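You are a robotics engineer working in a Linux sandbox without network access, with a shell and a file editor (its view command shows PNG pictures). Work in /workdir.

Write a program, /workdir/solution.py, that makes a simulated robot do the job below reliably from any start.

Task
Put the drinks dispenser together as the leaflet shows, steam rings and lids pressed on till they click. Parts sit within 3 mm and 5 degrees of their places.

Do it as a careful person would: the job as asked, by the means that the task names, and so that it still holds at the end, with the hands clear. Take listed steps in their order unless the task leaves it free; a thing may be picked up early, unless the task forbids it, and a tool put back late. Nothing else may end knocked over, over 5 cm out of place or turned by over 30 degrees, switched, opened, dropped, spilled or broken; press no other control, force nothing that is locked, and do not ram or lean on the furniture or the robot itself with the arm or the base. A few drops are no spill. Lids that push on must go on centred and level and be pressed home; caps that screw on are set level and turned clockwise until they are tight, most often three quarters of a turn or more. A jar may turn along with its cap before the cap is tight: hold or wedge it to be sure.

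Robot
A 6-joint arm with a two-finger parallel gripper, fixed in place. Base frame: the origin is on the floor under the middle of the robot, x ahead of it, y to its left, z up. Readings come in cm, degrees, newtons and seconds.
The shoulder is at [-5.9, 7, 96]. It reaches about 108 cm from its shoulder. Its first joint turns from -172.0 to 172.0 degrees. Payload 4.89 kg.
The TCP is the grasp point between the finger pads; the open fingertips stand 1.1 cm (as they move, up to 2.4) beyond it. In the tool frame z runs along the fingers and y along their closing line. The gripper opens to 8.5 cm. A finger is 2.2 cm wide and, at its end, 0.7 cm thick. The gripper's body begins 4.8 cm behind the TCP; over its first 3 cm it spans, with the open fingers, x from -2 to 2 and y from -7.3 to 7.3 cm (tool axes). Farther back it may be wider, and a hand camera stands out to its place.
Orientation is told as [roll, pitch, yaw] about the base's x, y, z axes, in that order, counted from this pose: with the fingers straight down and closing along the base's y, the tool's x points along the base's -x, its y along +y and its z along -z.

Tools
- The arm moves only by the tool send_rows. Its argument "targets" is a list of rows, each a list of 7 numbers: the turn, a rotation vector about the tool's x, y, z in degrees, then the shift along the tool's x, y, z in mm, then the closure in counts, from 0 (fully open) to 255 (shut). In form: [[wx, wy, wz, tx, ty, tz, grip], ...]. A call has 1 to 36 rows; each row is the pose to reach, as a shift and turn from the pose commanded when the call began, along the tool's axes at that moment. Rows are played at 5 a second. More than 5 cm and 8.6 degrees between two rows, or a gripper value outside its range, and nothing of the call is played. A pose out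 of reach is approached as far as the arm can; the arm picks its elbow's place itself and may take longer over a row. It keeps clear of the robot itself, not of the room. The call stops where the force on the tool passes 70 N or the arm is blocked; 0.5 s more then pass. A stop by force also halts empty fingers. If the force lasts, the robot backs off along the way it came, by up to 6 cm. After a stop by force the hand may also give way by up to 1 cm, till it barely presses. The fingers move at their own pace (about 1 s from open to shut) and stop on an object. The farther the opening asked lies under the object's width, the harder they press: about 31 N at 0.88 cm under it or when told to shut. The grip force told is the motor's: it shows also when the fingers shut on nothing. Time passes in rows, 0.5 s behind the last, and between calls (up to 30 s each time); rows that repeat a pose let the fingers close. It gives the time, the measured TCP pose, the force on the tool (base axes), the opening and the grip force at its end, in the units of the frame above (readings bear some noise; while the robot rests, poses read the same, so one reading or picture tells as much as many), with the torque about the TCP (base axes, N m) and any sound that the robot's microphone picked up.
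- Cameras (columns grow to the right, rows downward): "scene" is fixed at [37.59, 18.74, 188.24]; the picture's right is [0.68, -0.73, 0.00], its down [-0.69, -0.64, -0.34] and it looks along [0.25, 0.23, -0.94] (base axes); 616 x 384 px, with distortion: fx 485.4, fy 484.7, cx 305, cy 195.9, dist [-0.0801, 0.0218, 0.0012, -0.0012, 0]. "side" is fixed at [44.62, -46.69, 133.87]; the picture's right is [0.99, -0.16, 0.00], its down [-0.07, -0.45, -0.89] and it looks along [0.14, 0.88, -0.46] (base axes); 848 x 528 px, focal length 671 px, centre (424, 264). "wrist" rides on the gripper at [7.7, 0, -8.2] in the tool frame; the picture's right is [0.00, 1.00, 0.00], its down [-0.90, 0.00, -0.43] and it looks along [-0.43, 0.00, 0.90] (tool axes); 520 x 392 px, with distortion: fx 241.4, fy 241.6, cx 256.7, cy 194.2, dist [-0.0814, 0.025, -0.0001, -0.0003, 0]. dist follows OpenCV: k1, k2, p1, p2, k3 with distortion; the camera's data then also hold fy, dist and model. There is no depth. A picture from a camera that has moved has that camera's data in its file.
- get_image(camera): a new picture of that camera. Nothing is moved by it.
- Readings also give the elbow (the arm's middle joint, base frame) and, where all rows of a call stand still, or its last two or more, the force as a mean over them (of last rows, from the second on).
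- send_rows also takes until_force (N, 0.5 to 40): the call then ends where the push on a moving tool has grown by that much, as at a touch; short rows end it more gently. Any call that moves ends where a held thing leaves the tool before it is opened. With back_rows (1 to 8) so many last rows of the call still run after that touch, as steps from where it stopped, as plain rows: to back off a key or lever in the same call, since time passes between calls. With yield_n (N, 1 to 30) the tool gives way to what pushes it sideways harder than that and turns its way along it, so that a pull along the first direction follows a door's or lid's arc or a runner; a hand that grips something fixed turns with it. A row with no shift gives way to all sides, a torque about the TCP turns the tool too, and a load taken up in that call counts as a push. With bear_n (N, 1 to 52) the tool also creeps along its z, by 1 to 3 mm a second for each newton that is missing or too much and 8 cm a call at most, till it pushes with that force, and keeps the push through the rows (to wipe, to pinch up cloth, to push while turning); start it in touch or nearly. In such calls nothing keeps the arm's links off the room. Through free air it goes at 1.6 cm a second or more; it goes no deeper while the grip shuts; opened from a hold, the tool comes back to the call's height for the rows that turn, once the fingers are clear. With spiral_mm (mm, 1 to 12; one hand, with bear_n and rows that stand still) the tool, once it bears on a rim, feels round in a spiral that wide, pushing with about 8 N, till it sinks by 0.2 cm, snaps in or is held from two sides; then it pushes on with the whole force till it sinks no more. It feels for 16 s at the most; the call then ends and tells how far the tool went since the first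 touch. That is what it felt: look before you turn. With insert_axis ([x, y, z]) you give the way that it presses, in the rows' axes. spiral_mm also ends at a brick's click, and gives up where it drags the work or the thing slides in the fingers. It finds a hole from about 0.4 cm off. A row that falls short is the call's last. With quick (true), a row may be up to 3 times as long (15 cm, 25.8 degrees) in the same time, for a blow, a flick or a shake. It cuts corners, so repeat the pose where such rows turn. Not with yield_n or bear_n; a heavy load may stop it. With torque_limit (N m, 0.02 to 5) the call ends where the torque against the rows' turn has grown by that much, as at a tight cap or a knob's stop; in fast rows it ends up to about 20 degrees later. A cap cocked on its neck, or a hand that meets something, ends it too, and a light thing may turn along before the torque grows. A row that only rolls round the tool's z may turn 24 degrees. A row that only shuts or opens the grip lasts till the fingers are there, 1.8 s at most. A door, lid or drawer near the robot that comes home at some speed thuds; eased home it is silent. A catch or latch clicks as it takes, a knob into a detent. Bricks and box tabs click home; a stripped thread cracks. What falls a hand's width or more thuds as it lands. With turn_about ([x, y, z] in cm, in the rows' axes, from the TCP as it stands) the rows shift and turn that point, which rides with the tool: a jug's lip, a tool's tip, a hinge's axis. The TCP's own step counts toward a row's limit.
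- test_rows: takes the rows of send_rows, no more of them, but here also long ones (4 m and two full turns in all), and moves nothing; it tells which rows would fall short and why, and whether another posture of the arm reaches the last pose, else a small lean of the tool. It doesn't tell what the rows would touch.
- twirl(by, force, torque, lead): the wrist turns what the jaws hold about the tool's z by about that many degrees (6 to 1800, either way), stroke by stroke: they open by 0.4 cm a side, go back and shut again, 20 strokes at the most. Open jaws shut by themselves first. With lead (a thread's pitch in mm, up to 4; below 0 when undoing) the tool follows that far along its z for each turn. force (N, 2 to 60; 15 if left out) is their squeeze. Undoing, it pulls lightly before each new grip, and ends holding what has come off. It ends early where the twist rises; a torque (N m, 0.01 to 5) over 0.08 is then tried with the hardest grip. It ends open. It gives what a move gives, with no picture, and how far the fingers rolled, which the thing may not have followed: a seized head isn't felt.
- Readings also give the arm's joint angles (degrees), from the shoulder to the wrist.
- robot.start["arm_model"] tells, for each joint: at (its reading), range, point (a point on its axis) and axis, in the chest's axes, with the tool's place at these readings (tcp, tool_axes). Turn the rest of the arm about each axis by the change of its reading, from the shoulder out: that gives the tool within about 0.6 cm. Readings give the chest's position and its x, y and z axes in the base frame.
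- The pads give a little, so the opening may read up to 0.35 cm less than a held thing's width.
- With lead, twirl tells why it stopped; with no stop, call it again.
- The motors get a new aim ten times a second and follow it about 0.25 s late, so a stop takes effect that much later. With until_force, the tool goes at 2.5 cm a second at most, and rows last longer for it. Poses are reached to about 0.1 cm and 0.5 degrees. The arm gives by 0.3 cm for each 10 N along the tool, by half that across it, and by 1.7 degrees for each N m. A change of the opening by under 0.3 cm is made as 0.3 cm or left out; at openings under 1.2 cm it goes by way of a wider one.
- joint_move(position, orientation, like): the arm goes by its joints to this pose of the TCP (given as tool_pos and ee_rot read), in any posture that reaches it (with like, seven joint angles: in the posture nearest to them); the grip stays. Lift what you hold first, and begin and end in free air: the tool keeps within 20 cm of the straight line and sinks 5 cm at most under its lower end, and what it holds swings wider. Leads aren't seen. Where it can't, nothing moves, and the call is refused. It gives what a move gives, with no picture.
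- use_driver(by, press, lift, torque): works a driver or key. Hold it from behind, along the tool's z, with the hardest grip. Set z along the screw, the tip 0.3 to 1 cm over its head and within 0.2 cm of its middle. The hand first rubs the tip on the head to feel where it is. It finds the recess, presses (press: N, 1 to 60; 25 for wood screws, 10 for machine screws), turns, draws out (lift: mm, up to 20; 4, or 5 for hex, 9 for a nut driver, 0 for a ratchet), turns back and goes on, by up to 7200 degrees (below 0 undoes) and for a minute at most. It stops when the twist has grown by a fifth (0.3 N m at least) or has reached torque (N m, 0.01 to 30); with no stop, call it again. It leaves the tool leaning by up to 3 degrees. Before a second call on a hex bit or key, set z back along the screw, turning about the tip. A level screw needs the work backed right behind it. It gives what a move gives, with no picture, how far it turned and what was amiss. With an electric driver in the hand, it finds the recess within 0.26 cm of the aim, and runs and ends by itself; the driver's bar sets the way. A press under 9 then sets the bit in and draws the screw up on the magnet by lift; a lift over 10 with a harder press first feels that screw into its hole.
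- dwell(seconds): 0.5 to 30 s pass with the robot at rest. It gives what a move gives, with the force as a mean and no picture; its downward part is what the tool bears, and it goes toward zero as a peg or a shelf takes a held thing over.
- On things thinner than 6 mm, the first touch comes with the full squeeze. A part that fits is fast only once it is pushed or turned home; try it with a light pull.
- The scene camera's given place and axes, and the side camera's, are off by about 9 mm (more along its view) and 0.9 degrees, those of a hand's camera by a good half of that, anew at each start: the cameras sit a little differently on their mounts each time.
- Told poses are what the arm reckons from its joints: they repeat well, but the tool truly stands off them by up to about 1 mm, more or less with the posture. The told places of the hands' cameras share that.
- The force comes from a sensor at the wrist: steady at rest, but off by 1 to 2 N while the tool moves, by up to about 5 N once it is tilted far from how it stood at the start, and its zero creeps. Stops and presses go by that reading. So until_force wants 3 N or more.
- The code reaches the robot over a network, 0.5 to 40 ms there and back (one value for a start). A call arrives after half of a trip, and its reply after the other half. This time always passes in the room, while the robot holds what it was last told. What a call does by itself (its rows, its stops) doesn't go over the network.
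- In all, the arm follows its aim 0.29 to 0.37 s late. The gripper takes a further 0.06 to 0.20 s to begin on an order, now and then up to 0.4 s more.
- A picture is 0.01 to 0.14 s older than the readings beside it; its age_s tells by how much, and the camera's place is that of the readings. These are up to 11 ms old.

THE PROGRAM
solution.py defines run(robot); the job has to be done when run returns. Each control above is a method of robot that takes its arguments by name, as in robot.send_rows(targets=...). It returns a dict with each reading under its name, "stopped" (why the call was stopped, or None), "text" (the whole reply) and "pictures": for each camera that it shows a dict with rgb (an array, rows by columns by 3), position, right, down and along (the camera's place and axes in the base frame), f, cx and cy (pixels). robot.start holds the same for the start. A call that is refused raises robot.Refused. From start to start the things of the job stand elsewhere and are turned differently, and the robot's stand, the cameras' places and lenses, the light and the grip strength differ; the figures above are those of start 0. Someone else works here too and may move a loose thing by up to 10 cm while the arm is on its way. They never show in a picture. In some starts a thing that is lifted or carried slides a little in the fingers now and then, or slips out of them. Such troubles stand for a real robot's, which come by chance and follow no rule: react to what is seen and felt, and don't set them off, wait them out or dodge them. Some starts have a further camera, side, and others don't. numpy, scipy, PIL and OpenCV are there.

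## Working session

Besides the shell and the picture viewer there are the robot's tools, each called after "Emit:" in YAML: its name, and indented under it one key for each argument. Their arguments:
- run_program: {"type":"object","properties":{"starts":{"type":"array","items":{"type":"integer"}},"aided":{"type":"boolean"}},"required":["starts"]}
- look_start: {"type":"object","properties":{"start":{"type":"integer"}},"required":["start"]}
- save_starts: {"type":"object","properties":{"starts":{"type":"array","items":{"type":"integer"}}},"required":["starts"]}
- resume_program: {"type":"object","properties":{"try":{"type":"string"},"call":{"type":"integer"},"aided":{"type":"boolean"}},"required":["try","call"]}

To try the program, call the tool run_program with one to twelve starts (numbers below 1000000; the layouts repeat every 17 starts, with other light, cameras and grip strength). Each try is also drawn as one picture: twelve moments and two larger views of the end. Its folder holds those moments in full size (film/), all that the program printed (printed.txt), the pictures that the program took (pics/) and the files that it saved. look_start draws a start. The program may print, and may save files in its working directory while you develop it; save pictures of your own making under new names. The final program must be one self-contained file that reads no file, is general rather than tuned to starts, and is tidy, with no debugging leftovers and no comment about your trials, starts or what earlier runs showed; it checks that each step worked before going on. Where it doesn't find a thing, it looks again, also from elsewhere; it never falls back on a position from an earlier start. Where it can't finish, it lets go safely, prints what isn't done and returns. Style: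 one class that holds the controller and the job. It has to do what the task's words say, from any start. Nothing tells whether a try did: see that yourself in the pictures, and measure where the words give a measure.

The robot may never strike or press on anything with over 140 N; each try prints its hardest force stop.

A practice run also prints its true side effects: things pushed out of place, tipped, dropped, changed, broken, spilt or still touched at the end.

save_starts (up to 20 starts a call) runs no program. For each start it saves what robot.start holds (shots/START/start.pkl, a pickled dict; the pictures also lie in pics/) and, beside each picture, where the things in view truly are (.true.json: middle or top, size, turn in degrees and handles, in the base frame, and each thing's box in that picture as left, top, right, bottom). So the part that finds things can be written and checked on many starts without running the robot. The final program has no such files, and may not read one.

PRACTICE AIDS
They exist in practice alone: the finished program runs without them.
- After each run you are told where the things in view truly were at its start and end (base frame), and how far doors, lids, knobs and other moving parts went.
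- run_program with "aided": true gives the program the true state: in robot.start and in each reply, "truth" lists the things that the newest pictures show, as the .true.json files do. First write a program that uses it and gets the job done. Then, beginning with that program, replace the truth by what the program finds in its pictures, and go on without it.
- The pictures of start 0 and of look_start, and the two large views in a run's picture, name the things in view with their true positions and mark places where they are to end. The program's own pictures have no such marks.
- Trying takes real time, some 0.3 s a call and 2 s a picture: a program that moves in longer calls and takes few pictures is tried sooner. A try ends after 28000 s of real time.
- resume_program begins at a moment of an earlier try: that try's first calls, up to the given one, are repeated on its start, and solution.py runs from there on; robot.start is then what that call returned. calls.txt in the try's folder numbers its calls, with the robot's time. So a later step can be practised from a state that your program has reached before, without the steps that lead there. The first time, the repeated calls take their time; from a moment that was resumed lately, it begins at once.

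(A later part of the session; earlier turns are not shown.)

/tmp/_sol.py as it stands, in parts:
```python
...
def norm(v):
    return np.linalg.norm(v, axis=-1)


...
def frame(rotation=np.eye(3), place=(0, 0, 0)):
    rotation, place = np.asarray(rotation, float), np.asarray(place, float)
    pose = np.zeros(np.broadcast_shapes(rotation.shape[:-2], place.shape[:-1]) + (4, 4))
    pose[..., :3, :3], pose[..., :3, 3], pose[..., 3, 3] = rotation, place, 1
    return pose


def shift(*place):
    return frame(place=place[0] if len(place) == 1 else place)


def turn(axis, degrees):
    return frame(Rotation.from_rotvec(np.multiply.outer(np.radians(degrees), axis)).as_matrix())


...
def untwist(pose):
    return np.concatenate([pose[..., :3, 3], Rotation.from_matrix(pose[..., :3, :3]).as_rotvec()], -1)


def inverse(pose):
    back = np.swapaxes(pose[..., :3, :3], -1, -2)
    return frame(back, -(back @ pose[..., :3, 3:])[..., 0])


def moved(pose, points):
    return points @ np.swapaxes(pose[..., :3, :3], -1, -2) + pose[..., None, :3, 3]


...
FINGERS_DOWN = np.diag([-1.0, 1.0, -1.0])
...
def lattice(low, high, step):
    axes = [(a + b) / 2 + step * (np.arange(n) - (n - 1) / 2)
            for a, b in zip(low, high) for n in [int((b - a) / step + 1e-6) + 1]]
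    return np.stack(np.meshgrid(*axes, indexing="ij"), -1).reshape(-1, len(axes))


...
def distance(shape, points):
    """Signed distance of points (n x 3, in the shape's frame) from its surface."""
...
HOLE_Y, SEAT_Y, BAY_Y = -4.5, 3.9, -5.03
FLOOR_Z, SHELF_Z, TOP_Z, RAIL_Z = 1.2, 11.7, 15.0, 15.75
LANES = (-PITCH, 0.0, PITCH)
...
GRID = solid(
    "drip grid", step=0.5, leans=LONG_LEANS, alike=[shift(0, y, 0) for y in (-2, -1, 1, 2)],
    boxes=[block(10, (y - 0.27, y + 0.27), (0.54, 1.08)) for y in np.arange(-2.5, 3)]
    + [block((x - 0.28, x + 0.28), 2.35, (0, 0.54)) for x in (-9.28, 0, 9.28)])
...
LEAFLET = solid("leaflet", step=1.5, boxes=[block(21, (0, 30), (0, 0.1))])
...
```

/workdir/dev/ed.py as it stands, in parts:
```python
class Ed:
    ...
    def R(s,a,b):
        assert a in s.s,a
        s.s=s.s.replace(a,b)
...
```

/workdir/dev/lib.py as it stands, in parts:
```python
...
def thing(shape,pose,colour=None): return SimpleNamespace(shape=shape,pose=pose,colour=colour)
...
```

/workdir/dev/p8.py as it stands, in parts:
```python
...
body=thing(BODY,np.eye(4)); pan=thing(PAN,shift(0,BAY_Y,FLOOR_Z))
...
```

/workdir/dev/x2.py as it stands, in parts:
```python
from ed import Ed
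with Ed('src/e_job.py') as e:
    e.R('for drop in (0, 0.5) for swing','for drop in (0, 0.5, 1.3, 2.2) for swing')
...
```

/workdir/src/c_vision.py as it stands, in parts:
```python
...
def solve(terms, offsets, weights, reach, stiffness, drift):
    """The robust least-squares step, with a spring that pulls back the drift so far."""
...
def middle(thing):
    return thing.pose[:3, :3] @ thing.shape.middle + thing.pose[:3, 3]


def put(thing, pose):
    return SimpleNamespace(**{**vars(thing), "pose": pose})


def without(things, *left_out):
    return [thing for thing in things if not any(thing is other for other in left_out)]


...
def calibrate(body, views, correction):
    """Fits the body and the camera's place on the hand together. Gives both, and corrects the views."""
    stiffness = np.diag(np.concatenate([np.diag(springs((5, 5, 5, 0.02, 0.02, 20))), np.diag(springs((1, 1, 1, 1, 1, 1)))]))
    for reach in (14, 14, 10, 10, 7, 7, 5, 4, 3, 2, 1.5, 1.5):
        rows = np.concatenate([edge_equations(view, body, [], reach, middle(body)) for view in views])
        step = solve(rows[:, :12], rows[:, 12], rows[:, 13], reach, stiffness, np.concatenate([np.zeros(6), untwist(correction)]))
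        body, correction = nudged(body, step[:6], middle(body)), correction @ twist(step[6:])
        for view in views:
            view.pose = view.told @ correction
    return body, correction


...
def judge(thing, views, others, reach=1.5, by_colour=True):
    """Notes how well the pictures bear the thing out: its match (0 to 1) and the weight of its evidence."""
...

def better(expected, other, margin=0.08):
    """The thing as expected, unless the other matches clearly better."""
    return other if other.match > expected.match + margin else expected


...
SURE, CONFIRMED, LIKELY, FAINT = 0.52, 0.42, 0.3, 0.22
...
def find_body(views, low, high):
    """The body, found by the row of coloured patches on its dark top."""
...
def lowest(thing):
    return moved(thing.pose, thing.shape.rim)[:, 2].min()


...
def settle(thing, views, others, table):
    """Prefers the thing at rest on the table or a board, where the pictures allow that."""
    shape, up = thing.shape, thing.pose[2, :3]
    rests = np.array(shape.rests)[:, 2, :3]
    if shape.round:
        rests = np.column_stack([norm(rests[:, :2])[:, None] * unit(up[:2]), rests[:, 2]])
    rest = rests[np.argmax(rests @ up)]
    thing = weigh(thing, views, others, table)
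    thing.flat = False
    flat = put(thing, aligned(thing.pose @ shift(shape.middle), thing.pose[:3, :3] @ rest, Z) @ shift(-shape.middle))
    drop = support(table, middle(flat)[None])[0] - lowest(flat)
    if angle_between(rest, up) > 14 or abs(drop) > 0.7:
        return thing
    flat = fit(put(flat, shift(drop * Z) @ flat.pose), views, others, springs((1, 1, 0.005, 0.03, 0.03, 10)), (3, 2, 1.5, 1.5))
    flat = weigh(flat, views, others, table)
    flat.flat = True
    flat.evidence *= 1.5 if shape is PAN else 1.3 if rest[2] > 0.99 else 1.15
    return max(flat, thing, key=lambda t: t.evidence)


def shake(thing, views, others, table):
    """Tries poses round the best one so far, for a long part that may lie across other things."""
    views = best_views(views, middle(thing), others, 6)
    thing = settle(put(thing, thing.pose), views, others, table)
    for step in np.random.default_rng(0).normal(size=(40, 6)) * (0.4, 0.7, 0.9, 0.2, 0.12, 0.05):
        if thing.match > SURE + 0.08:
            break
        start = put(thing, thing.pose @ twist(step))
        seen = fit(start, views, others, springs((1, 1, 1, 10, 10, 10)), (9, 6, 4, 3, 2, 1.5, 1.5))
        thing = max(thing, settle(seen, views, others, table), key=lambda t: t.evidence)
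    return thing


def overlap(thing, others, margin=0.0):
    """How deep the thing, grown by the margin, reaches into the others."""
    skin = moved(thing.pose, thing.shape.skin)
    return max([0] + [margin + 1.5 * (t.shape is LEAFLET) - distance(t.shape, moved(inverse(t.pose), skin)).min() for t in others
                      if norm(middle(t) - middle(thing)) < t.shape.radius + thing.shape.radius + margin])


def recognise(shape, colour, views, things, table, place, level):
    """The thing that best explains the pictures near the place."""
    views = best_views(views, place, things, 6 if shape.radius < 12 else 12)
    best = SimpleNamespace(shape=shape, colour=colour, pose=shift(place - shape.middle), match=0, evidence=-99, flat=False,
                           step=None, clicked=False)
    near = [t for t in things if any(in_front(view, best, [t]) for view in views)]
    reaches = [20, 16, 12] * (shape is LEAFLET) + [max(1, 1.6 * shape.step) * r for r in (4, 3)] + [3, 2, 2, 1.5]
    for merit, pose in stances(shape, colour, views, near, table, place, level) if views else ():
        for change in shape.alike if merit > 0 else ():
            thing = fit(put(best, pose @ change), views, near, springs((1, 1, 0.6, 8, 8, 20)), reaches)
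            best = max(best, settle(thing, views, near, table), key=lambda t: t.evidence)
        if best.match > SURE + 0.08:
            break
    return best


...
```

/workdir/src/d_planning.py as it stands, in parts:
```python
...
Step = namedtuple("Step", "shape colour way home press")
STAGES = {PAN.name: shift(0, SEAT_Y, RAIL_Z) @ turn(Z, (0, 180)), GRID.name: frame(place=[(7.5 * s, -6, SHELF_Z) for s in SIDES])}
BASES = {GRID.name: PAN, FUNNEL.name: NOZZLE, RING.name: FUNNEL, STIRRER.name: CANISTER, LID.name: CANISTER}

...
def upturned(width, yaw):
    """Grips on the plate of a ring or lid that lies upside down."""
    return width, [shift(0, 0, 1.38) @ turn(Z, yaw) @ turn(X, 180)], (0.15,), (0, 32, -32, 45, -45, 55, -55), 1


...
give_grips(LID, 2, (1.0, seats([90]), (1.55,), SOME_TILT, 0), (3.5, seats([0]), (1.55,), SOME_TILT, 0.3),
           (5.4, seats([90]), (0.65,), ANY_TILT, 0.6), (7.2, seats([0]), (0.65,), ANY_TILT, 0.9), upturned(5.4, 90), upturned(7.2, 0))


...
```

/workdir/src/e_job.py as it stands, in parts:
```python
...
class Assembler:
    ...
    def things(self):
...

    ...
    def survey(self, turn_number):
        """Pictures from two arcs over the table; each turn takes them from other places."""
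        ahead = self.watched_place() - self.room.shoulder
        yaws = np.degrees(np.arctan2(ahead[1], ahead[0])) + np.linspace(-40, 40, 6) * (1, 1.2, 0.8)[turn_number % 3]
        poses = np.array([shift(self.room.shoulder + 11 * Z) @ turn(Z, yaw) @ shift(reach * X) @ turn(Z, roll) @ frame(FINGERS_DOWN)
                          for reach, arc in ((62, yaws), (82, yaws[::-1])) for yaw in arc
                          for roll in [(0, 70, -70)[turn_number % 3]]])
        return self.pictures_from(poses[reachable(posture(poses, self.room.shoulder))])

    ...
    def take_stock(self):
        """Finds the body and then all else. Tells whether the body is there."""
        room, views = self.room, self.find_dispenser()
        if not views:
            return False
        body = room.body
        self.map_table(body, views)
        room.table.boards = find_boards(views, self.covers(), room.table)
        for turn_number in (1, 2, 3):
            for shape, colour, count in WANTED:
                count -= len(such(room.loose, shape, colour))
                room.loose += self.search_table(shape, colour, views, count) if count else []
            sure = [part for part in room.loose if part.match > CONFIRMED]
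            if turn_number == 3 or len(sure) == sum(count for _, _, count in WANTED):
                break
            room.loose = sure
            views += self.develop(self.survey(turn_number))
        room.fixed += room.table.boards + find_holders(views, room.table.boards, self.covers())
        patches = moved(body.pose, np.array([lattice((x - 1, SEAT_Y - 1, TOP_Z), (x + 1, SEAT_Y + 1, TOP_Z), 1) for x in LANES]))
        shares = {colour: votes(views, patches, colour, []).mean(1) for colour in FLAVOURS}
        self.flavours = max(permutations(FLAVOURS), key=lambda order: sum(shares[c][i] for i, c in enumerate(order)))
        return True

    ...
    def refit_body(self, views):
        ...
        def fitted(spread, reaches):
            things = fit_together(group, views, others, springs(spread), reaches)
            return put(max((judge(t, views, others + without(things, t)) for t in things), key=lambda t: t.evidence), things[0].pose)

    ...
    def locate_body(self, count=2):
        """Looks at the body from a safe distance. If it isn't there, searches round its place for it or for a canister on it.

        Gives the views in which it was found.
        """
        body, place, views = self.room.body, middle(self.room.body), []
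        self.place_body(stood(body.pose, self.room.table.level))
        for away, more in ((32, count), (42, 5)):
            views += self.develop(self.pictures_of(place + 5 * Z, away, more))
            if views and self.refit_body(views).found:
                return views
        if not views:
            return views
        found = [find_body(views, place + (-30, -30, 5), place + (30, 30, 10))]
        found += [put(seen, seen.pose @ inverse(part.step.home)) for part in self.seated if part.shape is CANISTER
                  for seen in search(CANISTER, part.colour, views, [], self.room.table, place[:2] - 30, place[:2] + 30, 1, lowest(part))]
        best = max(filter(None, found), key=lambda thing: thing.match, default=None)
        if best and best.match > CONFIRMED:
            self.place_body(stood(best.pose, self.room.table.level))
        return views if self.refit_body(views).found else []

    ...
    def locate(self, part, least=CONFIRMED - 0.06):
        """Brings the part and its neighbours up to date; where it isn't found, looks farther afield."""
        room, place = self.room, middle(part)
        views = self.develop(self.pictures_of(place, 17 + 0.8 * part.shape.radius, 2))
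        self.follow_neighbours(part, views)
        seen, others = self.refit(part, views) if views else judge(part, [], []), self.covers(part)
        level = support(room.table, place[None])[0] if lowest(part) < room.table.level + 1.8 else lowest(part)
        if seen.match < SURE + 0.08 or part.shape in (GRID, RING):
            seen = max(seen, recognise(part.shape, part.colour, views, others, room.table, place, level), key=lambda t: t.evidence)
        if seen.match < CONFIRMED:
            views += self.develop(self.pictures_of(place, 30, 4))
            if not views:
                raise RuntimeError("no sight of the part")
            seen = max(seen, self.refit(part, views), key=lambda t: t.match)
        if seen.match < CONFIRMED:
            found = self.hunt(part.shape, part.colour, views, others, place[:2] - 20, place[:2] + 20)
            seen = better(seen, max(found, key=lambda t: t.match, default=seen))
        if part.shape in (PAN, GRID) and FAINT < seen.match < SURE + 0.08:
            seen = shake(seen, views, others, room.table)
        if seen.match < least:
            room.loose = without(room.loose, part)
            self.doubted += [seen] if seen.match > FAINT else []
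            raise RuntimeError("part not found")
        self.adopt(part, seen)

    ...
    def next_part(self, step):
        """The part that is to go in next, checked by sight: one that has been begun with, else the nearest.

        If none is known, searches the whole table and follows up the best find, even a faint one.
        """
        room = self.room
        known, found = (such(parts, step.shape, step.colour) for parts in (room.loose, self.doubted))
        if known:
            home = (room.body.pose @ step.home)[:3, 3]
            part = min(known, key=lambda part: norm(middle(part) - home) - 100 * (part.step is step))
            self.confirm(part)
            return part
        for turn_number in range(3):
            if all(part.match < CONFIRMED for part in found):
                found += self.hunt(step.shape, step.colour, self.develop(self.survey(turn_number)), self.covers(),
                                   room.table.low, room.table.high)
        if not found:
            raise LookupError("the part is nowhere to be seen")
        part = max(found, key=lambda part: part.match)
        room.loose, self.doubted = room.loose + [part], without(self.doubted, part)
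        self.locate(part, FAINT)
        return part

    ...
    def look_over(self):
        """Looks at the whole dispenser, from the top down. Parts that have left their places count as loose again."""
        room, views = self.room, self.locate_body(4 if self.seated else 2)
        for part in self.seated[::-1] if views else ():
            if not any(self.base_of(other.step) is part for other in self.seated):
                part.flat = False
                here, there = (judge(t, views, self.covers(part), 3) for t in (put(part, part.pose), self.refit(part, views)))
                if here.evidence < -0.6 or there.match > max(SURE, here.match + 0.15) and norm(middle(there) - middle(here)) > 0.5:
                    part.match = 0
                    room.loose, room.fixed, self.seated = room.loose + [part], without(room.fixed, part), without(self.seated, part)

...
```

View /tmp/a.png

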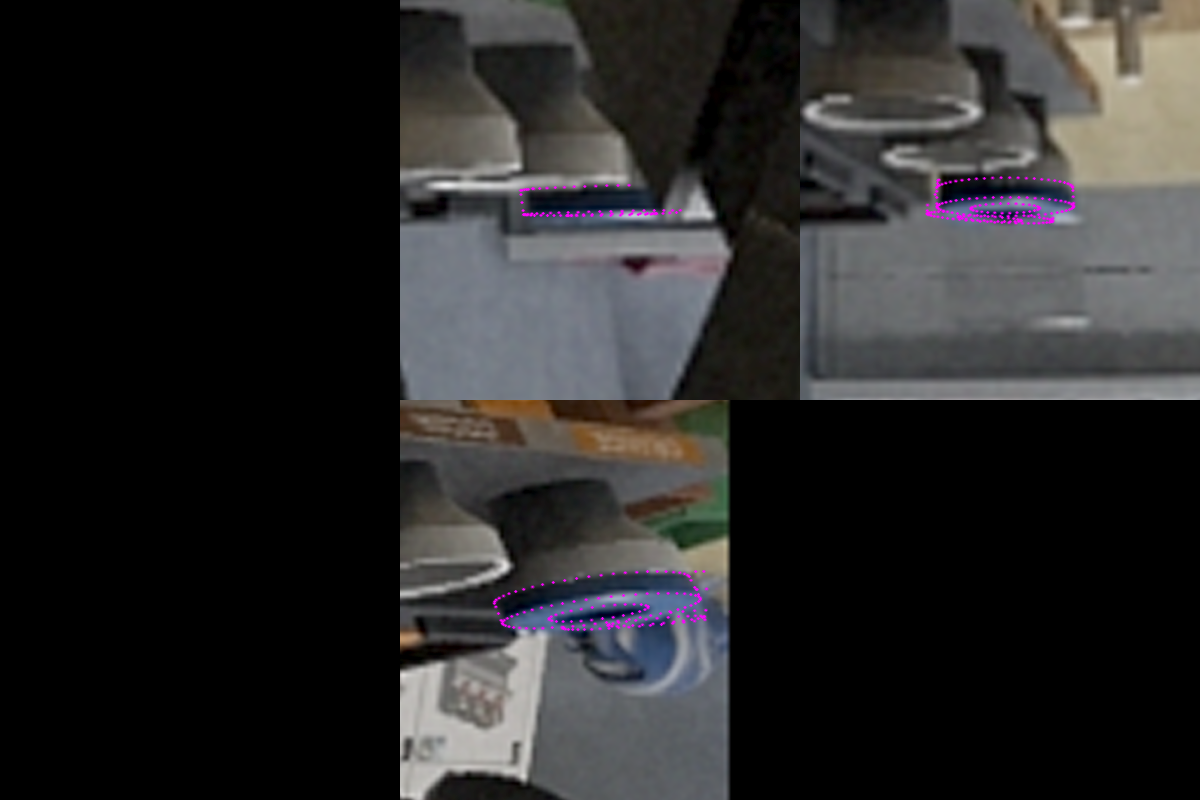

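```bash
cd /workdir/dev && cat > /tmp/e1.py <<'EOF'
from ed import Ed
with Ed('src/c_vision.py') as e:
    e.R('''def better(expected''','''def strongest(things):
    return max(things, key=lambda thing: thing.evidence)


def better(expected''')
    e.R('return max(flat, thing, key=lambda t: t.evidence)','return strongest([flat, thing])')
    e.R('thing = max(thing, settle(seen, views, others, table), key=lambda t: t.evidence)','thing = strongest([thing, settle(seen, views, others, table)])')
    e.R('best = max(best, settle(thing, views, near, table), key=lambda t: t.evidence)','best = strongest([best, settle(thing, views, near, table)])')
    e.R('''        step = solve(rows[:, :12], rows[:, 12], rows[:, 13], reach, stiffness, np.concatenate([np.zeros(6), untwist(correction)]))
''','''        drift = np.concatenate([np.zeros(6), untwist(correction)])
        step = solve(rows[:, :12], rows[:, 12], rows[:, 13], reach, stiffness, drift)
''')
    e.R('''    return max([0] + [margin + 1.5 * (t.shape is LEAFLET) - distance(t.shape, moved(inverse(t.pose), skin)).min() for t in others
                      if norm(middle(t) - middle(thing)) < t.shape.radius + thing.shape.radius + margin])''',
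'''    near = [t for t in others if norm(middle(t) - middle(thing)) < t.shape.radius + thing.shape.radius + margin]
    return max([0] + [margin + 1.5 * (t.shape is LEAFLET) - distance(t.shape, moved(inverse(t.pose), skin)).min() for t in near])''')
with Ed('src/d_planning.py') as e:
    e.R('''turn(Z, (0, 180)), GRID.name:''','''turn(Z, (0, 180)),
          GRID.name:''')
    e.R('''ANY_TILT, 0.9), upturned(5.4, 90), upturned(7.2, 0))''','''ANY_TILT, 0.9),
           upturned(5.4, 90), upturned(7.2, 0))''')
with Ed('src/e_job.py') as e:
    e.R('''        poses = np.array([shift(self.room.shoulder + 11 * Z) @ turn(Z, yaw) @ shift(reach * X) @ turn(Z, roll) @ frame(FINGERS_DOWN)
                          for reach, arc in ((62, yaws), (82, yaws[::-1])) for yaw in arc
                          for roll in [(0, 70, -70)[turn_number % 3]]])''','''        rolled = turn(Z, (0, 70, -70)[turn_number % 3]) @ frame(FINGERS_DOWN)
        poses = np.array([shift(self.room.shoulder + 11 * Z) @ turn(Z, yaw) @ shift(reach * X) @ rolled
                          for reach, arc in ((62, yaws), (82, yaws[::-1])) for yaw in arc])''')
    e.R('''        patches = moved(body.pose, np.array([lattice((x - 1, SEAT_Y - 1, TOP_Z), (x + 1, SEAT_Y + 1, TOP_Z), 1) for x in LANES]))''',
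'''        patches = moved(body.pose, np.array([lattice((-1, -1, 0), (1, 1, 0), 1) + (x, SEAT_Y, TOP_Z) for x in LANES]))''')
    e.R('put(max((judge(t, views, others + without(things, t)) for t in things), key=lambda t: t.evidence), things[0].pose)','put(strongest([judge(t, views, others + without(things, t)) for t in things]), things[0].pose)')
    e.R('''        found = [find_body(views, place + (-30, -30, 5), place + (30, 30, 10))]
''','''        low, high = place + (-30, -30, 5), place + (30, 30, 10)
        found = [find_body(views, low, high)]
''')
    e.R('self.room.table, place[:2] - 30, place[:2] + 30, 1, lowest(part))]','self.room.table, low[:2], high[:2], 1, lowest(part))]')
    e.R('seen = max(seen, recognise(part.shape, part.colour, views, others, room.table, place, level), key=lambda t: t.evidence)','seen = strongest([seen, recognise(part.shape, part.colour, views, others, room.table, place, level)])')
    e.R('seen = better(seen, max(found, key=lambda t: t.match, default=seen))','seen = better(seen, strongest(found)) if found else seen')
    e.R('part = max(found, key=lambda part: part.match)','part = strongest(found)')
    e.R('''                if here.evidence < -0.6 or there.match > max(SURE, here.match + 0.15) and norm(middle(there) - middle(here)) > 0.5:
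                    part.match = 0
                    room.loose, room.fixed, self.seated = room.loose + [part], without(room.fixed, part), without(self.seated, part)''',
'''                shifted = there.match > max(SURE, here.match + 0.15) and norm(middle(there) - middle(here)) > 0.5
                if here.evidence < -0.6 or shifted:
                    part.match, room.loose = 0, room.loose + [part]
                    room.fixed, self.seated = without(room.fixed, part), without(self.seated, part)''')
EOF
PYTHONPATH=. python /tmp/e1.py; cd ..; awk 'length>130{print FILENAME": "FNR": "$0}' src/*.py; echo '{"stop":20,"errors":30,"keep":1,"verbose":0,"drop":0}' > dev/cfg.json && python dev/build.py dev/trace.py && python -c "import solution" && cp -r src /tmp/src_033; df -h /workdir | tail -1; du -sh runs
```

```text
/dev/vda        252G  9.6G   72G  12% /
7.9G	runs
```

Emit:
run_program:
  starts: [92,94,95,96,97,98,99,200,201,202,203,204]
  aided: true

```text
start 92: the program ran to its end; ended at 921 s after 492 calls; force stops 0; side effects: none; picture: runs/033_start92/film.png
truly, at the start (base frame, cm): drinks dispenser body middle [58.5, 57.1, 81.9], turned -45.0 degrees; drip pan middle [85.4, 40.9, 75.7], turned -45.0 degrees; drip grid middle [77.2, 34.1, 75.5], turned -45.0 degrees; red nozzle middle [66.8, 45.8, 75.5], turned 150.0 degrees; mixing funnel middle [66.0, 35.6, 76.7], turned -45.0 degrees; orange canister middle [52.5, 76.9, 78.3], turned 130.0 degrees; powder stirrer middle [21.4, 88.1, 76.8], turned -114.0 degrees; red nozzle middle [88.7, 24.5, 75.6], turned 113.0 degrees; mixing funnel middle [72.4, 29.3, 76.7], turned -45.0 degrees; cocoa canister middle [41.7, 82.0, 78.3], turned -45.0 degrees; powder stirrer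 middle [33.8, 74.1, 77.8], turned -45.0 degrees; red nozzle middle [87.5, 33.1, 76.6], turned -45.0 degrees; mixing funnel middle [78.8, 22.9, 76.7], turned -45.0 degrees; tea canister middle [37.4, 90.6, 78.3], turned -36.0 degrees; powder stirrer middle [39.6, 55.2, 76.8], turned 44.0 degrees; steam ring middle [61.2, 30.8, 75.7], turned -45.0 degrees
truly, at the end (base frame, cm): drinks dispenser body middle [58.5, 57.1, 81.9], turned -45.0 degrees; drip pan middle [53.4, 52.1, 75.9], turned -45.0 degrees; drip grid middle [54.9, 53.7, 76.5], turned -45.0 degrees; red nozzle middle [49.9, 59.6, 85.1], turned 91.0 degrees; mixing funnel middle [49.8, 59.6, 87.4], turned -25.0 degrees; orange canister middle [53.8, 63.4, 92.3], turned -45.0 degrees; powder stirrer middle [66.8, 54.3, 92.2], turned 138.0 degrees; red nozzle middle [60.9, 48.5, 85.1], turned 138.0 degrees; mixing funnel middle [55.2, 54.1, 87.4], turned -22.0 degrees; cocoa canister middle [59.3, 57.9, 92.3], turned -45.0 degrees; powder stirrer middle [61.2, 59.8, 92.2], turned -44.0 degrees; red nozzle middle [55.2, 54.0, 85.1], turned -22.0 degrees; mixing funnel middle [60.8, 48.4, 87.4], turned -9.0 degrees; tea canister middle [64.8, 52.4, 92.3], turned -45.0 degrees; powder stirrer middle [55.8, 65.3, 92.2], turned -45.0 degrees; steam ring middle [49.8, 59.6, 89.2], turned -18.0 degrees
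The dispenser is assembled.
t921 real1156 cpu66 rss271

start 94: the program ran to its end; ended at 1102 s after 561 calls; force stops 0; side effects: none; picture: runs/033_start94/film.png
truly, at the start (base frame, cm): drinks dispenser body middle [58.2, 50.1, 81.9], turned -125.0 degrees; drip pan middle [87.9, 37.7, 75.7], turned -40.0 degrees; drip grid middle [80.4, 30.2, 75.5], turned -40.0 degrees; red nozzle middle [69.9, 43.2, 75.2], turned -51.0 degrees; mixing funnel middle [93.7, 21.2, 75.7], turned 67.0 degrees; orange canister middle [53.1, 75.5, 78.3], turned 135.0 degrees; powder stirrer middle [26.5, 82.9, 77.3], turned 158.0 degrees; red nozzle middle [80.1, 39.0, 76.6], turned -40.0 degrees; mixing funnel middle [76.1, 25.0, 76.7], turned -40.0 degrees; cocoa canister middle [45.3, 78.5, 78.3], turned -45.0 degrees; powder stirrer middle [37.3, 70.6, 77.8], turned -45.0 degrees; red nozzle middle [87.4, 14.8, 75.6], turned 171.0 degrees; mixing funnel middle [83.0, 19.2, 76.7], turned -40.0 degrees; tea canister middle [42.4, 90.9, 78.3], turned -144.0 degrees; powder stirrer middle [44.8, 64.5, 77.8], turned -14.0 degrees; steam ring middle [64.8, 25.5, 75.7], turned -40.0 degrees
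truly, at the end (base frame, cm): drinks dispenser body middle [61.2, 53.0, 81.9], turned -117.0 degrees; drip pan middle [54.9, 56.2, 75.9], turned -117.0 degrees; drip grid middle [56.9, 55.3, 76.5], turned -117.0 degrees; mixing funnel middle [53.6, 48.0, 87.4], turned 90.0 degrees; orange canister middle [65.8, 59.4, 92.3], turned -117.0 degrees; powder stirrer middle [64.8, 51.3, 92.2], turned 152.0 degrees; mixing funnel middle [60.7, 62.1, 87.4], turned 27.0 degrees; cocoa canister middle [62.3, 52.5, 92.3], turned -117.0 degrees; powder stirrer middle [68.3, 58.2, 92.2], turned -27.0 degrees; red nozzle middle [53.7, 48.0, 85.1], turned -154.0 degrees; mixing funnel middle [57.2, 55.0, 87.4], turned -8.0 degrees; tea canister middle [58.6, 45.5, 92.3], turned -117.0 degrees; powder stirrer middle [61.1, 44.2, 92.2], turned -26.0 degrees; steam ring middle [60.7, 62.1, 89.2], turned -18.0 degrees; orange canister lid middle [68.3, 58.1, 96.3], turned -117.0 degrees; steam ring middle [57.2, 55.0, 89.2], turned -10.0 degrees
The dispenser is assembled.
t1102 real1242 cpu69 rss269

start 95: the program ran to its end; ended at 986 s after 501 calls; force stops 0; side effects: none; picture: runs/033_start95/film.png
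truly, at the start (base frame, cm): drinks dispenser body middle [67.0, 49.7, 81.9], turned -47.0 degrees; drip pan middle [92.5, 33.8, 75.7], turned -45.0 degrees; drip grid middle [84.3, 27.0, 75.5], turned -45.0 degrees; red nozzle middle [81.2, 39.5, 76.6], turned -45.0 degrees; mixing funnel middle [73.1, 28.6, 76.7], turned -45.0 degrees; orange canister middle [55.2, 68.6, 78.3], turned -45.0 degrees; powder stirrer middle [34.5, 73.4, 77.8], turned -45.0 degrees; red nozzle middle [96.0, 15.4, 75.6], turned -56.0 degrees; mixing funnel middle [79.5, 22.2, 76.7], turned -45.0 degrees; cocoa canister middle [48.8, 75.0, 78.3], turned -45.0 degrees; powder stirrer middle [40.9, 67.0, 77.8], turned -45.0 degrees; red nozzle middle [72.2, 19.4, 76.6], turned 120.0 degrees; mixing funnel middle [85.8, 15.8, 76.7], turned -45.0 degrees; tea canister middle [45.8, 85.5, 78.3], turned -35.0 degrees; powder stirrer middle [42.9, 55.8, 77.8], turned 121.0 degrees; steam ring middle [82.8, 6.4, 75.4], turned 147.0 degrees
truly, at the end (base frame, cm): drinks dispenser body middle [67.0, 49.7, 81.9], turned -47.0 degrees; drip pan middle [61.8, 44.7, 75.9], turned -47.0 degrees; drip grid middle [63.4, 46.3, 76.5], turned 133.0 degrees; red nozzle middle [58.5, 52.4, 85.1], turned -27.0 degrees; mixing funnel middle [58.5, 52.3, 87.4], turned -9.0 degrees; orange canister middle [62.5, 56.1, 92.3], turned -47.0 degrees; powder stirrer middle [75.2, 46.7, 92.2], turned -46.0 degrees; red nozzle middle [69.1, 40.9, 85.1], turned -40.0 degrees; mixing funnel middle [63.7, 46.6, 87.4], turned -60.0 degrees; cocoa canister middle [67.9, 50.5, 92.3], turned -47.0 degrees; powder stirrer middle [69.9, 52.4, 92.2], turned -47.0 degrees; red nozzle middle [63.7, 46.6, 85.1], turned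 143.0 degrees; mixing funnel middle [69.1, 40.8, 87.4], turned -22.0 degrees; tea canister middle [73.2, 44.8, 92.3], turned -47.0 degrees; powder stirrer middle [64.6, 58.0, 92.2], turned 132.0 degrees; steam ring middle [63.7, 46.6, 89.2], turned -164.0 degrees
The dispenser is assembled.
t986 real1171 cpu70 rss289 0:no hold on the part

start 96: the program ran to its end; ended at 1156 s after 597 calls; force stops 0; side effects: none; picture: runs/033_start96/film.png
truly, at the start (base frame, cm): drinks dispenser body middle [69.5, -27.9, 81.9], turned -136.0 degrees; drip pan middle [52.3, -54.9, 75.7], turned -135.0 degrees; drip grid middle [45.6, -46.6, 75.5], turned -135.0 degrees; red nozzle middle [58.0, -43.6, 76.6], turned -135.0 degrees; mixing funnel middle [47.2, -35.5, 76.7], turned -135.0 degrees; orange canister middle [86.6, -16.0, 78.3], turned -136.0 degrees; powder stirrer middle [94.9, 7.5, 77.8], turned 112.0 degrees; red nozzle middle [54.3, -47.2, 76.6], turned -135.0 degrees; mixing funnel middle [40.8, -41.8, 76.7], turned -135.0 degrees; cocoa canister middle [93.1, -9.8, 78.3], turned -136.0 degrees; powder stirrer middle [85.4, -1.7, 77.8], turned -136.0 degrees; red nozzle middle [36.8, -46.7, 76.6], turned -76.0 degrees; mixing funnel middle [37.7, -62.4, 75.7], turned 80.0 degrees; tea canister middle [99.6, -3.6, 78.3], turned -136.0 degrees; powder stirrer middle [60.4, -13.9, 76.8], turned 167.0 degrees; steam ring middle [42.4, -30.6, 75.7], turned -135.0 degrees
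truly, at the end (base frame, cm): drinks dispenser body middle [69.5, -27.9, 81.9], turned -136.0 degrees; drip pan middle [64.5, -22.6, 75.9], turned -136.0 degrees; drip grid middle [66.1, -24.3, 76.5], turned 44.0 degrees; red nozzle middle [72.0, -19.1, 85.1], turned 179.0 degrees; mixing funnel middle [72.0, -19.1, 87.4], turned -114.0 degrees; orange canister middle [75.8, -23.3, 92.3], turned -136.0 degrees; powder stirrer middle [66.7, -36.1, 92.2], turned 140.0 degrees; red nozzle middle [66.5, -24.5, 85.1], turned -107.0 degrees; mixing funnel middle [66.5, -24.4, 87.4], turned -107.0 degrees; cocoa canister middle [70.3, -28.7, 92.3], turned -137.0 degrees; powder stirrer middle [77.7, -25.4, 92.2], turned -137.0 degrees; red nozzle middle [60.8, -30.0, 85.1], turned -45.0 degrees; mixing funnel middle [60.8, -29.9, 87.4], turned 134.0 degrees; tea canister middle [64.7, -34.1, 92.3], turned -136.0 degrees; powder stirrer middle [72.2, -30.7, 92.2], turned 133.0 degrees; steam ring middle [72.0, -19.1, 89.2], turned -109.0 degrees
The dispenser is assembled.
t1156 real1221 cpu71 rss283 2:slipped out; 14:slipped out; 14:slipped out; 17:slipped out

start 97: the program ran to its end; ended at 2872 s after 1203 calls; force stops 0; side effects: none; picture: runs/033_start97/film.png
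truly, at the start (base frame, cm): drinks dispenser body middle [56.0, 46.2, 81.9], turned -46.0 degrees; drip pan middle [80.5, 28.8, 75.7], turned -44.0 degrees; drip grid middle [72.5, 21.8, 75.5], turned -44.0 degrees; red nozzle middle [69.1, 34.2, 76.6], turned -44.0 degrees; mixing funnel middle [61.3, 23.1, 76.7], turned -44.0 degrees; orange canister middle [44.5, 65.6, 78.3], turned -44.0 degrees; powder stirrer middle [17.6, 77.4, 76.8], turned 130.0 degrees; red nozzle middle [74.3, 11.8, 76.6], turned 8.0 degrees; mixing funnel middle [89.8, 15.8, 75.7], turned 9.0 degrees; cocoa canister middle [38.1, 72.0, 78.3], turned -44.0 degrees; powder stirrer middle [30.2, 64.0, 77.8], turned -44.0 degrees; red nozzle middle [88.0, 12.5, 75.2], turned 19.0 degrees; mixing funnel middle [74.8, 0.8, 75.7], turned 137.0 degrees; tea canister middle [31.6, 78.3, 78.3], turned -44.0 degrees; powder stirrer middle [36.6, 57.7, 77.8], turned -44.0 degrees; steam ring middle [56.6, 18.2, 75.7], turned -44.0 degrees
truly, at the end (base frame, cm): drinks dispenser body middle [56.0, 46.2, 81.9], turned -46.0 degrees; drip pan middle [50.9, 41.2, 75.9], turned -46.0 degrees; drip grid middle [52.5, 42.8, 76.5], turned -46.0 degrees; red nozzle middle [47.4, 48.6, 85.1], turned -25.0 degrees; mixing funnel middle [47.4, 48.7, 87.4], turned -9.0 degrees; orange canister middle [51.4, 52.5, 92.3], turned -46.0 degrees; powder stirrer middle [64.2, 43.1, 92.2], turned 44.0 degrees; red nozzle middle [52.7, 42.9, 85.1], turned 41.0 degrees; mixing funnel middle [52.8, 42.8, 87.4], turned 71.0 degrees; cocoa canister middle [56.8, 46.9, 92.3], turned -46.0 degrees; powder stirrer middle [58.9, 48.9, 92.2], turned -43.0 degrees; red nozzle middle [58.1, 37.4, 85.1], turned 110.0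 degrees; mixing funnel middle [58.1, 37.4, 87.4], turned -166.0 degrees; tea canister middle [62.2, 41.3, 92.3], turned -46.0 degrees; powder stirrer middle [53.4, 54.4, 92.2], turned -46.0 degrees; steam ring middle [47.4, 48.7, 89.2], turned -11.0 degrees
Not done: white stirrer, green lid
t2872 real3674 cpu980 rss270 1:the grid doesn't lie flush; 1:no grip on the part; 1:no grip on the part; 19:slipped out; 16:part not found; 16:no grip on the part; 16:part not found; 16:no grip on the part; 16:part not found; 16:no grip on the part; 16:part not found; 16:no grip on the part; 16:part not found; 16:no grip on the part; 16:no grip on the part; 16:part not found; 16:no grip on the part; 16:part not found; 16:no g

start 98: the program ran to its end; ended at 953 s after 483 calls; force stops 0; side effects: none; picture: runs/033_start98/film.png
truly, at the start (base frame, cm): drinks dispenser body middle [66.1, 49.5, 81.9], turned -50.0 degrees; drip pan middle [92.5, 33.8, 75.7], turned -45.0 degrees; drip grid middle [84.3, 27.0, 75.5], turned -45.0 degrees; red nozzle middle [83.1, 43.1, 76.6], turned 54.0 degrees; mixing funnel middle [73.1, 28.6, 76.7], turned -45.0 degrees; orange canister middle [55.2, 68.6, 78.3], turned -45.0 degrees; powder stirrer middle [29.2, 80.0, 76.8], turned 150.0 degrees; red nozzle middle [90.8, 9.8, 75.6], turned 155.0 degrees; mixing funnel middle [79.5, 22.2, 76.7], turned -45.0 degrees; cocoa canister middle [48.8, 75.0, 78.3], turned -45.0 degrees; powder stirrer middle [40.9, 67.0, 77.8], turned -45.0 degrees; red nozzle middle [87.0, 6.3, 75.6], turned 156.0 degrees; mixing funnel middle [103.2, 23.5, 75.7], turned -125.0 degrees; tea canister middle [42.4, 81.3, 78.3], turned -45.0 degrees; powder stirrer middle [44.6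, 61.0, 77.8], turned 72.0 degrees; steam ring middle [68.3, 23.8, 75.7], turned -45.0 degrees
truly, at the end (base frame, cm): drinks dispenser body middle [66.1, 49.5, 81.9], turned -50.0 degrees; drip pan middle [60.6, 44.9, 75.9], turned -50.0 degrees; drip grid middle [62.3, 46.3, 76.5], turned 130.0 degrees; mixing funnel middle [57.5, 52.4, 87.4], turned -19.0 degrees; orange canister middle [61.9, 56.1, 92.3], turned -50.0 degrees; powder stirrer middle [74.1, 46.0, 92.2], turned 130.0 degrees; red nozzle middle [62.6, 46.7, 85.1], turned -175.0 degrees; mixing funnel middle [62.6, 46.6, 87.4], turned -27.0 degrees; cocoa canister middle [66.9, 50.2, 92.3], turned -50.0 degrees; powder stirrer middle [69.1, 52.0, 92.2], turned -50.0 degrees; red nozzle middle [67.7, 40.7, 85.1], turned 177.0 degrees; mixing funnel middle [67.7, 40.7, 87.4], turned -106.0 degrees; tea canister middle [72.0, 44.2, 92.3], turned -50.0 degrees; powder stirrer middle [64.0, 57.9, 92.2], turned 39.0 degrees; steam ring middle [57.5, 52.4, 89.2], turned -26.0 degrees; orange canister lid middle [64.0, 57.9, 96.4], turned -50.0 degrees
The dispenser is assembled.
t953 real1089 cpu57 rss275

start 99: the program ran to its end; ended at 1225 s after 629 calls; force stops 0; side effects: none; picture: runs/033_start99/film.png
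truly, at the start (base frame, cm): drinks dispenser body middle [57.6, 50.3, 81.9], turned -51.0 degrees; drip pan middle [81.9, 30.3, 75.7], turned -45.0 degrees; drip grid middle [73.7, 23.5, 75.5], turned -45.0 degrees; red nozzle middle [69.4, 38.7, 76.6], turned -120.0 degrees; mixing funnel middle [62.5, 25.0, 76.7], turned -45.0 degrees; orange canister middle [44.5, 65.1, 78.3], turned -45.0 degrees; powder stirrer middle [24.0, 80.0, 76.8], turned 141.0 degrees; red nozzle middle [89.8, 16.8, 75.6], turned -122.0 degrees; mixing funnel middle [68.9, 18.7, 76.7], turned -45.0 degrees; cocoa canister middle [38.2, 71.4, 78.3], turned -45.0 degrees; powder stirrer middle [28.2, 62.4, 77.8], turned -137.0 degrees; red nozzle middle [74.9, 11.1, 76.6], turned 48.0 degrees; mixing funnel middle [81.6, 8.6, 75.7], turned -107.0 degrees; tea canister middle [31.8, 77.8, 78.3], turned -45.0 degrees; powder stirrer middle [40.8, 36.8, 76.8], turned 64.0 degrees; steam ring middle [57.7, 20.2, 75.7], turned -45.0 degrees
truly, at the end (base frame, cm): drinks dispenser body middle [57.6, 50.3, 81.9], turned -51.0 degrees; drip pan middle [52.1, 45.8, 75.9], turned -51.0 degrees; drip grid middle [53.8, 47.3, 76.5], turned -51.0 degrees; red nozzle middle [49.3, 53.5, 85.1], turned -96.0 degrees; mixing funnel middle [49.3, 53.4, 87.4], turned -19.0 degrees; orange canister middle [53.5, 57.1, 92.3], turned -51.0 degrees; powder stirrer middle [65.7, 46.7, 92.2], turned 129.0 degrees; red nozzle middle [59.1, 41.5, 85.1], turned -98.0 degrees; mixing funnel middle [54.1, 47.5, 87.4], turned -12.0 degrees; cocoa canister middle [58.5, 51.0, 92.3], turned -50.0 degrees; powder stirrer middle [60.6, 52.9, 92.2], turned -141.0 degrees; red nozzle middle [54.1, 47.5, 85.1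], turned 71.0 degrees; mixing funnel middle [59.1, 41.5, 87.4], turned -50.0 degrees; tea canister middle [63.5, 45.0, 92.3], turned -51.0 degrees; powder stirrer middle [55.8, 58.9, 92.2], turned 28.0 degrees; steam ring middle [49.3, 53.4, 89.2], turned -11.0 degrees
The dispenser is assembled.
t1225 real1285 cpu72 rss270 10:slipped out; 11:slipped out; 13:slipped out; 19:slipped out

start 200: the program ran to its end; ended at 1027 s after 542 calls; force stops 0; side effects: none; picture: runs/033_start200/film.png
truly, at the start (base frame, cm): drinks dispenser body middle [66.1, 49.5, 81.9], turned -50.0 degrees; drip pan middle [92.5, 33.8, 75.7], turned -45.0 degrees; drip grid middle [84.3, 27.0, 75.5], turned -45.0 degrees; red nozzle middle [83.1, 43.1, 76.6], turned 54.0 degrees; mixing funnel middle [73.1, 28.6, 76.7], turned -45.0 degrees; orange canister middle [55.2, 68.6, 78.3], turned -45.0 degrees; powder stirrer middle [29.2, 80.0, 76.8], turned 150.0 degrees; red nozzle middle [90.8, 9.8, 75.6], turned 155.0 degrees; mixing funnel middle [79.5, 22.2, 76.7], turned -45.0 degrees; cocoa canister middle [48.8, 75.0, 78.3], turned -45.0 degrees; powder stirrer middle [40.9, 67.0, 77.8], turned -45.0 degrees; red nozzle middle [87.0, 6.3, 75.6], turned 156.0 degrees; mixing funnel middle [103.2, 23.5, 75.7], turned -125.0 degrees; tea canister middle [42.4, 81.3, 78.3], turned -45.0 degrees; powder stirrer middle [44.6, 61.0, 77.8], turned 72.0 degrees; steam ring middle [68.3, 23.8, 75.7], turned -45.0 degrees
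truly, at the end (base frame, cm): drinks dispenser body middle [66.1, 49.5, 81.9], turned -50.0 degrees; drip pan middle [60.6, 44.9, 75.9], turned -50.0 degrees; drip grid middle [62.4, 46.3, 76.5], turned -50.0 degrees; red nozzle middle [57.6, 52.7, 85.1], turned 55.0 degrees; mixing funnel middle [57.5, 52.7, 87.4], turned -24.0 degrees; orange canister middle [61.8, 56.2, 92.3], turned -50.0 degrees; powder stirrer middle [74.1, 46.0, 92.2], turned 140.0 degrees; red nozzle middle [62.5, 46.6, 85.1], turned 178.0 degrees; mixing funnel middle [62.5, 46.6, 87.4], turned -21.0 degrees; cocoa canister middle [66.9, 50.2, 92.3], turned -50.0 degrees; powder stirrer middle [69.1, 52.0, 92.2], turned -50.0 degrees; red nozzle middle [67.6, 40.6, 85.1], turned 177.0 degrees; mixing funnel middle [67.6, 40.7, 87.4], turned -108.0 degrees; tea canister middle [72.0, 44.2, 92.3], turned -50.0 degrees; powder stirrer middle [64.0, 58.0, 92.2], turned 41.0 degrees; steam ring middle [57.5, 52.7, 89.2], turned -15.0 degrees
The dispenser is assembled.
t1027 real1102 cpu64 rss274 1:slipped out; 10:slipped out; 11:slipped out

start 201: the program ran to its end; ended at 1016 s after 543 calls; force stops 0; side effects: none; picture: runs/033_start201/film.png
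truly, at the start (base frame, cm): drinks dispenser body middle [57.6, 50.3, 81.9], turned -51.0 degrees; drip pan middle [81.9, 30.3, 75.7], turned -45.0 degrees; drip grid middle [73.7, 23.5, 75.5], turned -45.0 degrees; red nozzle middle [69.4, 38.7, 76.6], turned -120.0 degrees; mixing funnel middle [62.5, 25.0, 76.7], turned -45.0 degrees; orange canister middle [44.5, 65.1, 78.3], turned -45.0 degrees; powder stirrer middle [24.0, 80.0, 76.8], turned 141.0 degrees; red nozzle middle [89.8, 16.8, 75.6], turned -122.0 degrees; mixing funnel middle [68.9, 18.7, 76.7], turned -45.0 degrees; cocoa canister middle [38.2, 71.4, 78.3], turned -45.0 degrees; powder stirrer middle [28.2, 62.4, 77.8], turned -137.0 degrees; red nozzle middle [74.9, 11.1, 76.6], turned 48.0 degrees; mixing funnel middle [81.6, 8.6, 75.7], turned -107.0 degrees; tea canister middle [31.8, 77.8, 78.3], turned -45.0 degrees; powder stirrer middle [40.8, 36.8, 76.8], turned 64.0 degrees; steam ring middle [57.7, 20.2, 75.7], turned -45.0 degrees
truly, at the end (base frame, cm): drinks dispenser body middle [57.6, 50.3, 81.9], turned -51.0 degrees; drip pan middle [52.1, 45.7, 75.9], turned -51.0 degrees; drip grid middle [53.8, 47.2, 76.5], turned -51.0 degrees; red nozzle middle [49.3, 53.6, 85.1], turned -97.0 degrees; mixing funnel middle [49.3, 53.6, 87.4], turned -16.0 degrees; orange canister middle [53.6, 57.1, 92.3], turned -51.0 degrees; powder stirrer middle [65.5, 46.7, 92.2], turned 129.0 degrees; red nozzle middle [59.2, 41.4, 85.1], turned -97.0 degrees; mixing funnel middle [54.0, 47.5, 87.4], turned -18.0 degrees; cocoa canister middle [58.5, 51.0, 92.3], turned -51.0 degrees; powder stirrer middle [60.6, 52.7, 92.2], turned -141.0 degrees; red nozzle middle [54.1, 47.5, 85.1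], turned 79.0 degrees; mixing funnel middle [59.2, 41.4, 87.4], turned -52.0 degrees; tea canister middle [63.3, 45.0, 92.3], turned -51.0 degrees; powder stirrer middle [55.8, 58.9, 92.2], turned 39.0 degrees; steam ring middle [49.3, 53.6, 89.2], turned -18.0 degrees
The dispenser is assembled.
t1016 real1140 cpu64 rss271 4:no hold on the part; 15:slipped out

start 202: the program ran to its end; ended at 1204 s after 620 calls; force stops 0; side effects: none; picture: runs/033_start202/film.png
truly, at the start (base frame, cm): drinks dispenser body middle [69.6, 61.1, 81.9], turned 153.0 degrees; drip pan middle [92.5, 40.9, 75.7], turned -45.0 degrees; drip grid middle [84.3, 34.1, 75.5], turned -45.0 degrees; red nozzle middle [81.2, 46.5, 76.6], turned -45.0 degrees; mixing funnel middle [73.1, 35.6, 76.7], turned -45.0 degrees; orange canister middle [55.2, 75.7, 78.3], turned -45.0 degrees; powder stirrer middle [30.5, 87.3, 76.8], turned -12.0 degrees; red nozzle middle [84.9, 42.8, 76.6], turned -45.0 degrees; mixing funnel middle [79.5, 29.3, 76.7], turned -45.0 degrees; cocoa canister middle [48.8, 82.0, 78.3], turned -45.0 degrees; powder stirrer middle [40.9, 74.1, 77.8], turned -45.0 degrees; red nozzle middle [100.5, 28.1, 75.6], turned 141.0 degrees; mixing funnel middle [94.7, 21.8, 75.7], turned 87.0 degrees; tea canister middle [42.4, 88.4, 78.3], turned -45.0 degrees; powder stirrer middle [36.8, 59.3, 77.8], turned -121.0 degrees; steam ring middle [68.3, 30.8, 75.7], turned -45.0 degrees
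truly, at the end (base frame, cm): drinks dispenser body middle [64.1, 55.0, 81.9], turned -117.0 degrees; drip pan middle [57.7, 58.2, 75.9], turned -117.0 degrees; drip grid middle [59.6, 57.1, 76.5], turned 63.0 degrees; red nozzle middle [63.6, 64.0, 85.1], turned -24.0 degrees; mixing funnel middle [63.7, 64.0, 87.4], turned 100.0 degrees; orange canister middle [68.5, 61.4, 92.3], turned -117.0 degrees; powder stirrer middle [64.0, 46.2, 92.2], turned -27.0 degrees; red nozzle middle [60.1, 57.0, 85.1], turned -21.0 degrees; mixing funnel middle [60.1, 57.0, 87.4], turned 10.0 degrees; cocoa canister middle [65.1, 54.5, 92.3], turned -117.0 degrees; powder stirrer middle [71.1, 60.1, 92.2], turned -26.0 degrees; red nozzle middle [56.6, 50.1, 85.1], turned 167.0 degrees; mixing funnel middle [56.5, 50.1, 87.4], turned 93.0 degrees; tea canister middle [61.5, 47.5, 92.3], turned -117.0 degrees; powder stirrer middle [67.5, 53.3, 92.2], turned -117.0 degrees; steam ring middle [63.7, 64.0, 89.2], turned -23.0 degrees
The dispenser is assembled.
t1204 real1277 cpu69 rss270 body:slipped out; body:slipped out; 9:slipped out; 11:isn't where it was; 15:isn't where it was

start 203: the program ran to its end; ended at 1098 s after 588 calls; force stops 0; side effects: none; picture: runs/033_start203/film.png
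truly, at the start (base frame, cm): drinks dispenser body middle [65.6, 43.0, 81.9], turned -45.0 degrees; drip pan middle [92.5, 26.7, 75.7], turned -45.0 degrees; drip grid middle [84.3, 19.9, 75.5], turned -45.0 degrees; red nozzle middle [81.3, 39.1, 75.2], turned -140.0 degrees; mixing funnel middle [73.1, 21.5, 76.7], turned -45.0 degrees; orange canister middle [55.2, 61.5, 78.3], turned -45.0 degrees; powder stirrer middle [32.7, 67.0, 77.8], turned -148.0 degrees; red nozzle middle [96.0, 8.6, 75.6], turned 66.0 degrees; mixing funnel middle [79.5, 15.1, 76.7], turned -45.0 degrees; cocoa canister middle [48.8, 67.9, 78.3], turned -45.0 degrees; powder stirrer middle [40.9, 60.0, 77.8], turned -45.0 degrees; red nozzle middle [103.4, 16.8, 75.6], turned 46.0 degrees; mixing funnel middle [85.8, 8.8, 76.7], turned -45.0 degrees; tea canister middle [42.4, 74.2, 78.3], turned -45.0 degrees; powder stirrer middle [44.6, 47.0, 77.8], turned -111.0 degrees; steam ring middle [68.3, 16.7, 75.7], turned -45.0 degrees
truly, at the end (base frame, cm): drinks dispenser body middle [65.6, 43.0, 81.9], turned -45.0 degrees; drip pan middle [60.6, 37.9, 75.9], turned -45.0 degrees; drip grid middle [62.2, 39.5, 76.5], turned 135.0 degrees; red nozzle middle [56.9, 45.2, 85.1], turned 66.0 degrees; mixing funnel middle [57.0, 45.2, 87.4], turned 6.0 degrees; orange canister middle [60.9, 49.3, 92.3], turned -45.0 degrees; powder stirrer middle [73.8, 40.1, 92.2], turned 135.0 degrees; red nozzle middle [62.4, 39.8, 85.1], turned 90.0 degrees; mixing funnel middle [62.3, 39.9, 87.4], turned -22.0 degrees; cocoa canister middle [66.4, 43.7, 92.3], turned -45.0 degrees; powder stirrer middle [68.4, 45.6, 92.2], turned -45.0 degrees; red nozzle middle [67.9, 34.3, 85.1], turned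 68.0 degrees; mixing funnel middle [67.9, 34.3, 87.4], turned -22.0 degrees; tea canister middle [71.9, 38.2, 92.3], turned -45.0 degrees; powder stirrer middle [62.8, 51.3, 92.2], turned -135.0 degrees; steam ring middle [57.0, 45.2, 89.2], turned -15.0 degrees
The dispenser is assembled.
t1098 real1216 cpu75 rss301 5:no hold on the part

start 204: the program ran to its end; ended at 986 s after 534 calls; force stops 0; side effects: none; picture: runs/033_start204/film.png
truly, at the start (base frame, cm): drinks dispenser body middle [66.8, 50.3, 81.9], turned -38.0 degrees; drip pan middle [92.5, 33.8, 75.7], turned -45.0 degrees; drip grid middle [84.3, 27.0, 75.5], turned -45.0 degrees; red nozzle middle [81.2, 39.5, 76.6], turned -45.0 degrees; mixing funnel middle [73.1, 28.6, 76.7], turned -45.0 degrees; orange canister middle [55.2, 68.6, 78.3], turned -45.0 degrees; powder stirrer middle [31.9, 80.8, 76.8], turned -39.0 degrees; red nozzle middle [84.9, 35.8, 76.6], turned -45.0 degrees; mixing funnel middle [79.5, 22.2, 76.7], turned -45.0 degrees; cocoa canister middle [48.8, 75.0, 78.3], turned -45.0 degrees; powder stirrer middle [40.9, 67.0, 77.8], turned -45.0 degrees; red nozzle middle [86.9, 7.4, 75.6], turned 99.0 degrees; mixing funnel middle [90.6, 11.6, 76.3], turned -129.0 degrees; tea canister middle [42.4, 81.3, 78.3], turned -45.0 degrees; powder stirrer middle [48.9, 48.3, 76.0], turned -132.0 degrees; steam ring middle [68.3, 23.8, 75.7], turned -45.0 degrees
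truly, at the end (base frame, cm): drinks dispenser body middle [66.8, 50.3, 81.9], turned -38.0 degrees; drip pan middle [62.4, 44.6, 75.9], turned -38.0 degrees; drip grid middle [63.8, 46.4, 76.5], turned -38.0 degrees; red nozzle middle [57.9, 51.6, 85.1], turned -37.0 degrees; mixing funnel middle [57.9, 51.7, 87.4], turned -43.0 degrees; orange canister middle [61.3, 56.1, 92.3], turned -38.0 degrees; powder stirrer middle [75.4, 48.5, 92.2], turned -124.0 degrees; red nozzle middle [64.0, 46.7, 85.1], turned -29.0 degrees; mixing funnel middle [64.0, 46.7, 87.4], turned -27.0 degrees; cocoa canister middle [67.6, 51.2, 92.3], turned -38.0 degrees; powder stirrer middle [69.3, 53.5, 92.2], turned -38.0 degrees; red nozzle middle [70.1, 41.9, 85.1], turned 141.0 degrees; mixing funnel middle [70.0, 41.9, 87.4], turned -83.0 degrees; tea canister middle [73.7, 46.3, 92.3], turned -38.0 degrees; powder stirrer middle [63.0, 58.2, 92.2], turned -28.0 degrees; steam ring middle [57.9, 51.7, 89.2], turned -25.0 degrees
The dispenser is assembled.
t986 real1128 cpu63 rss286 0:no hold on the part
```

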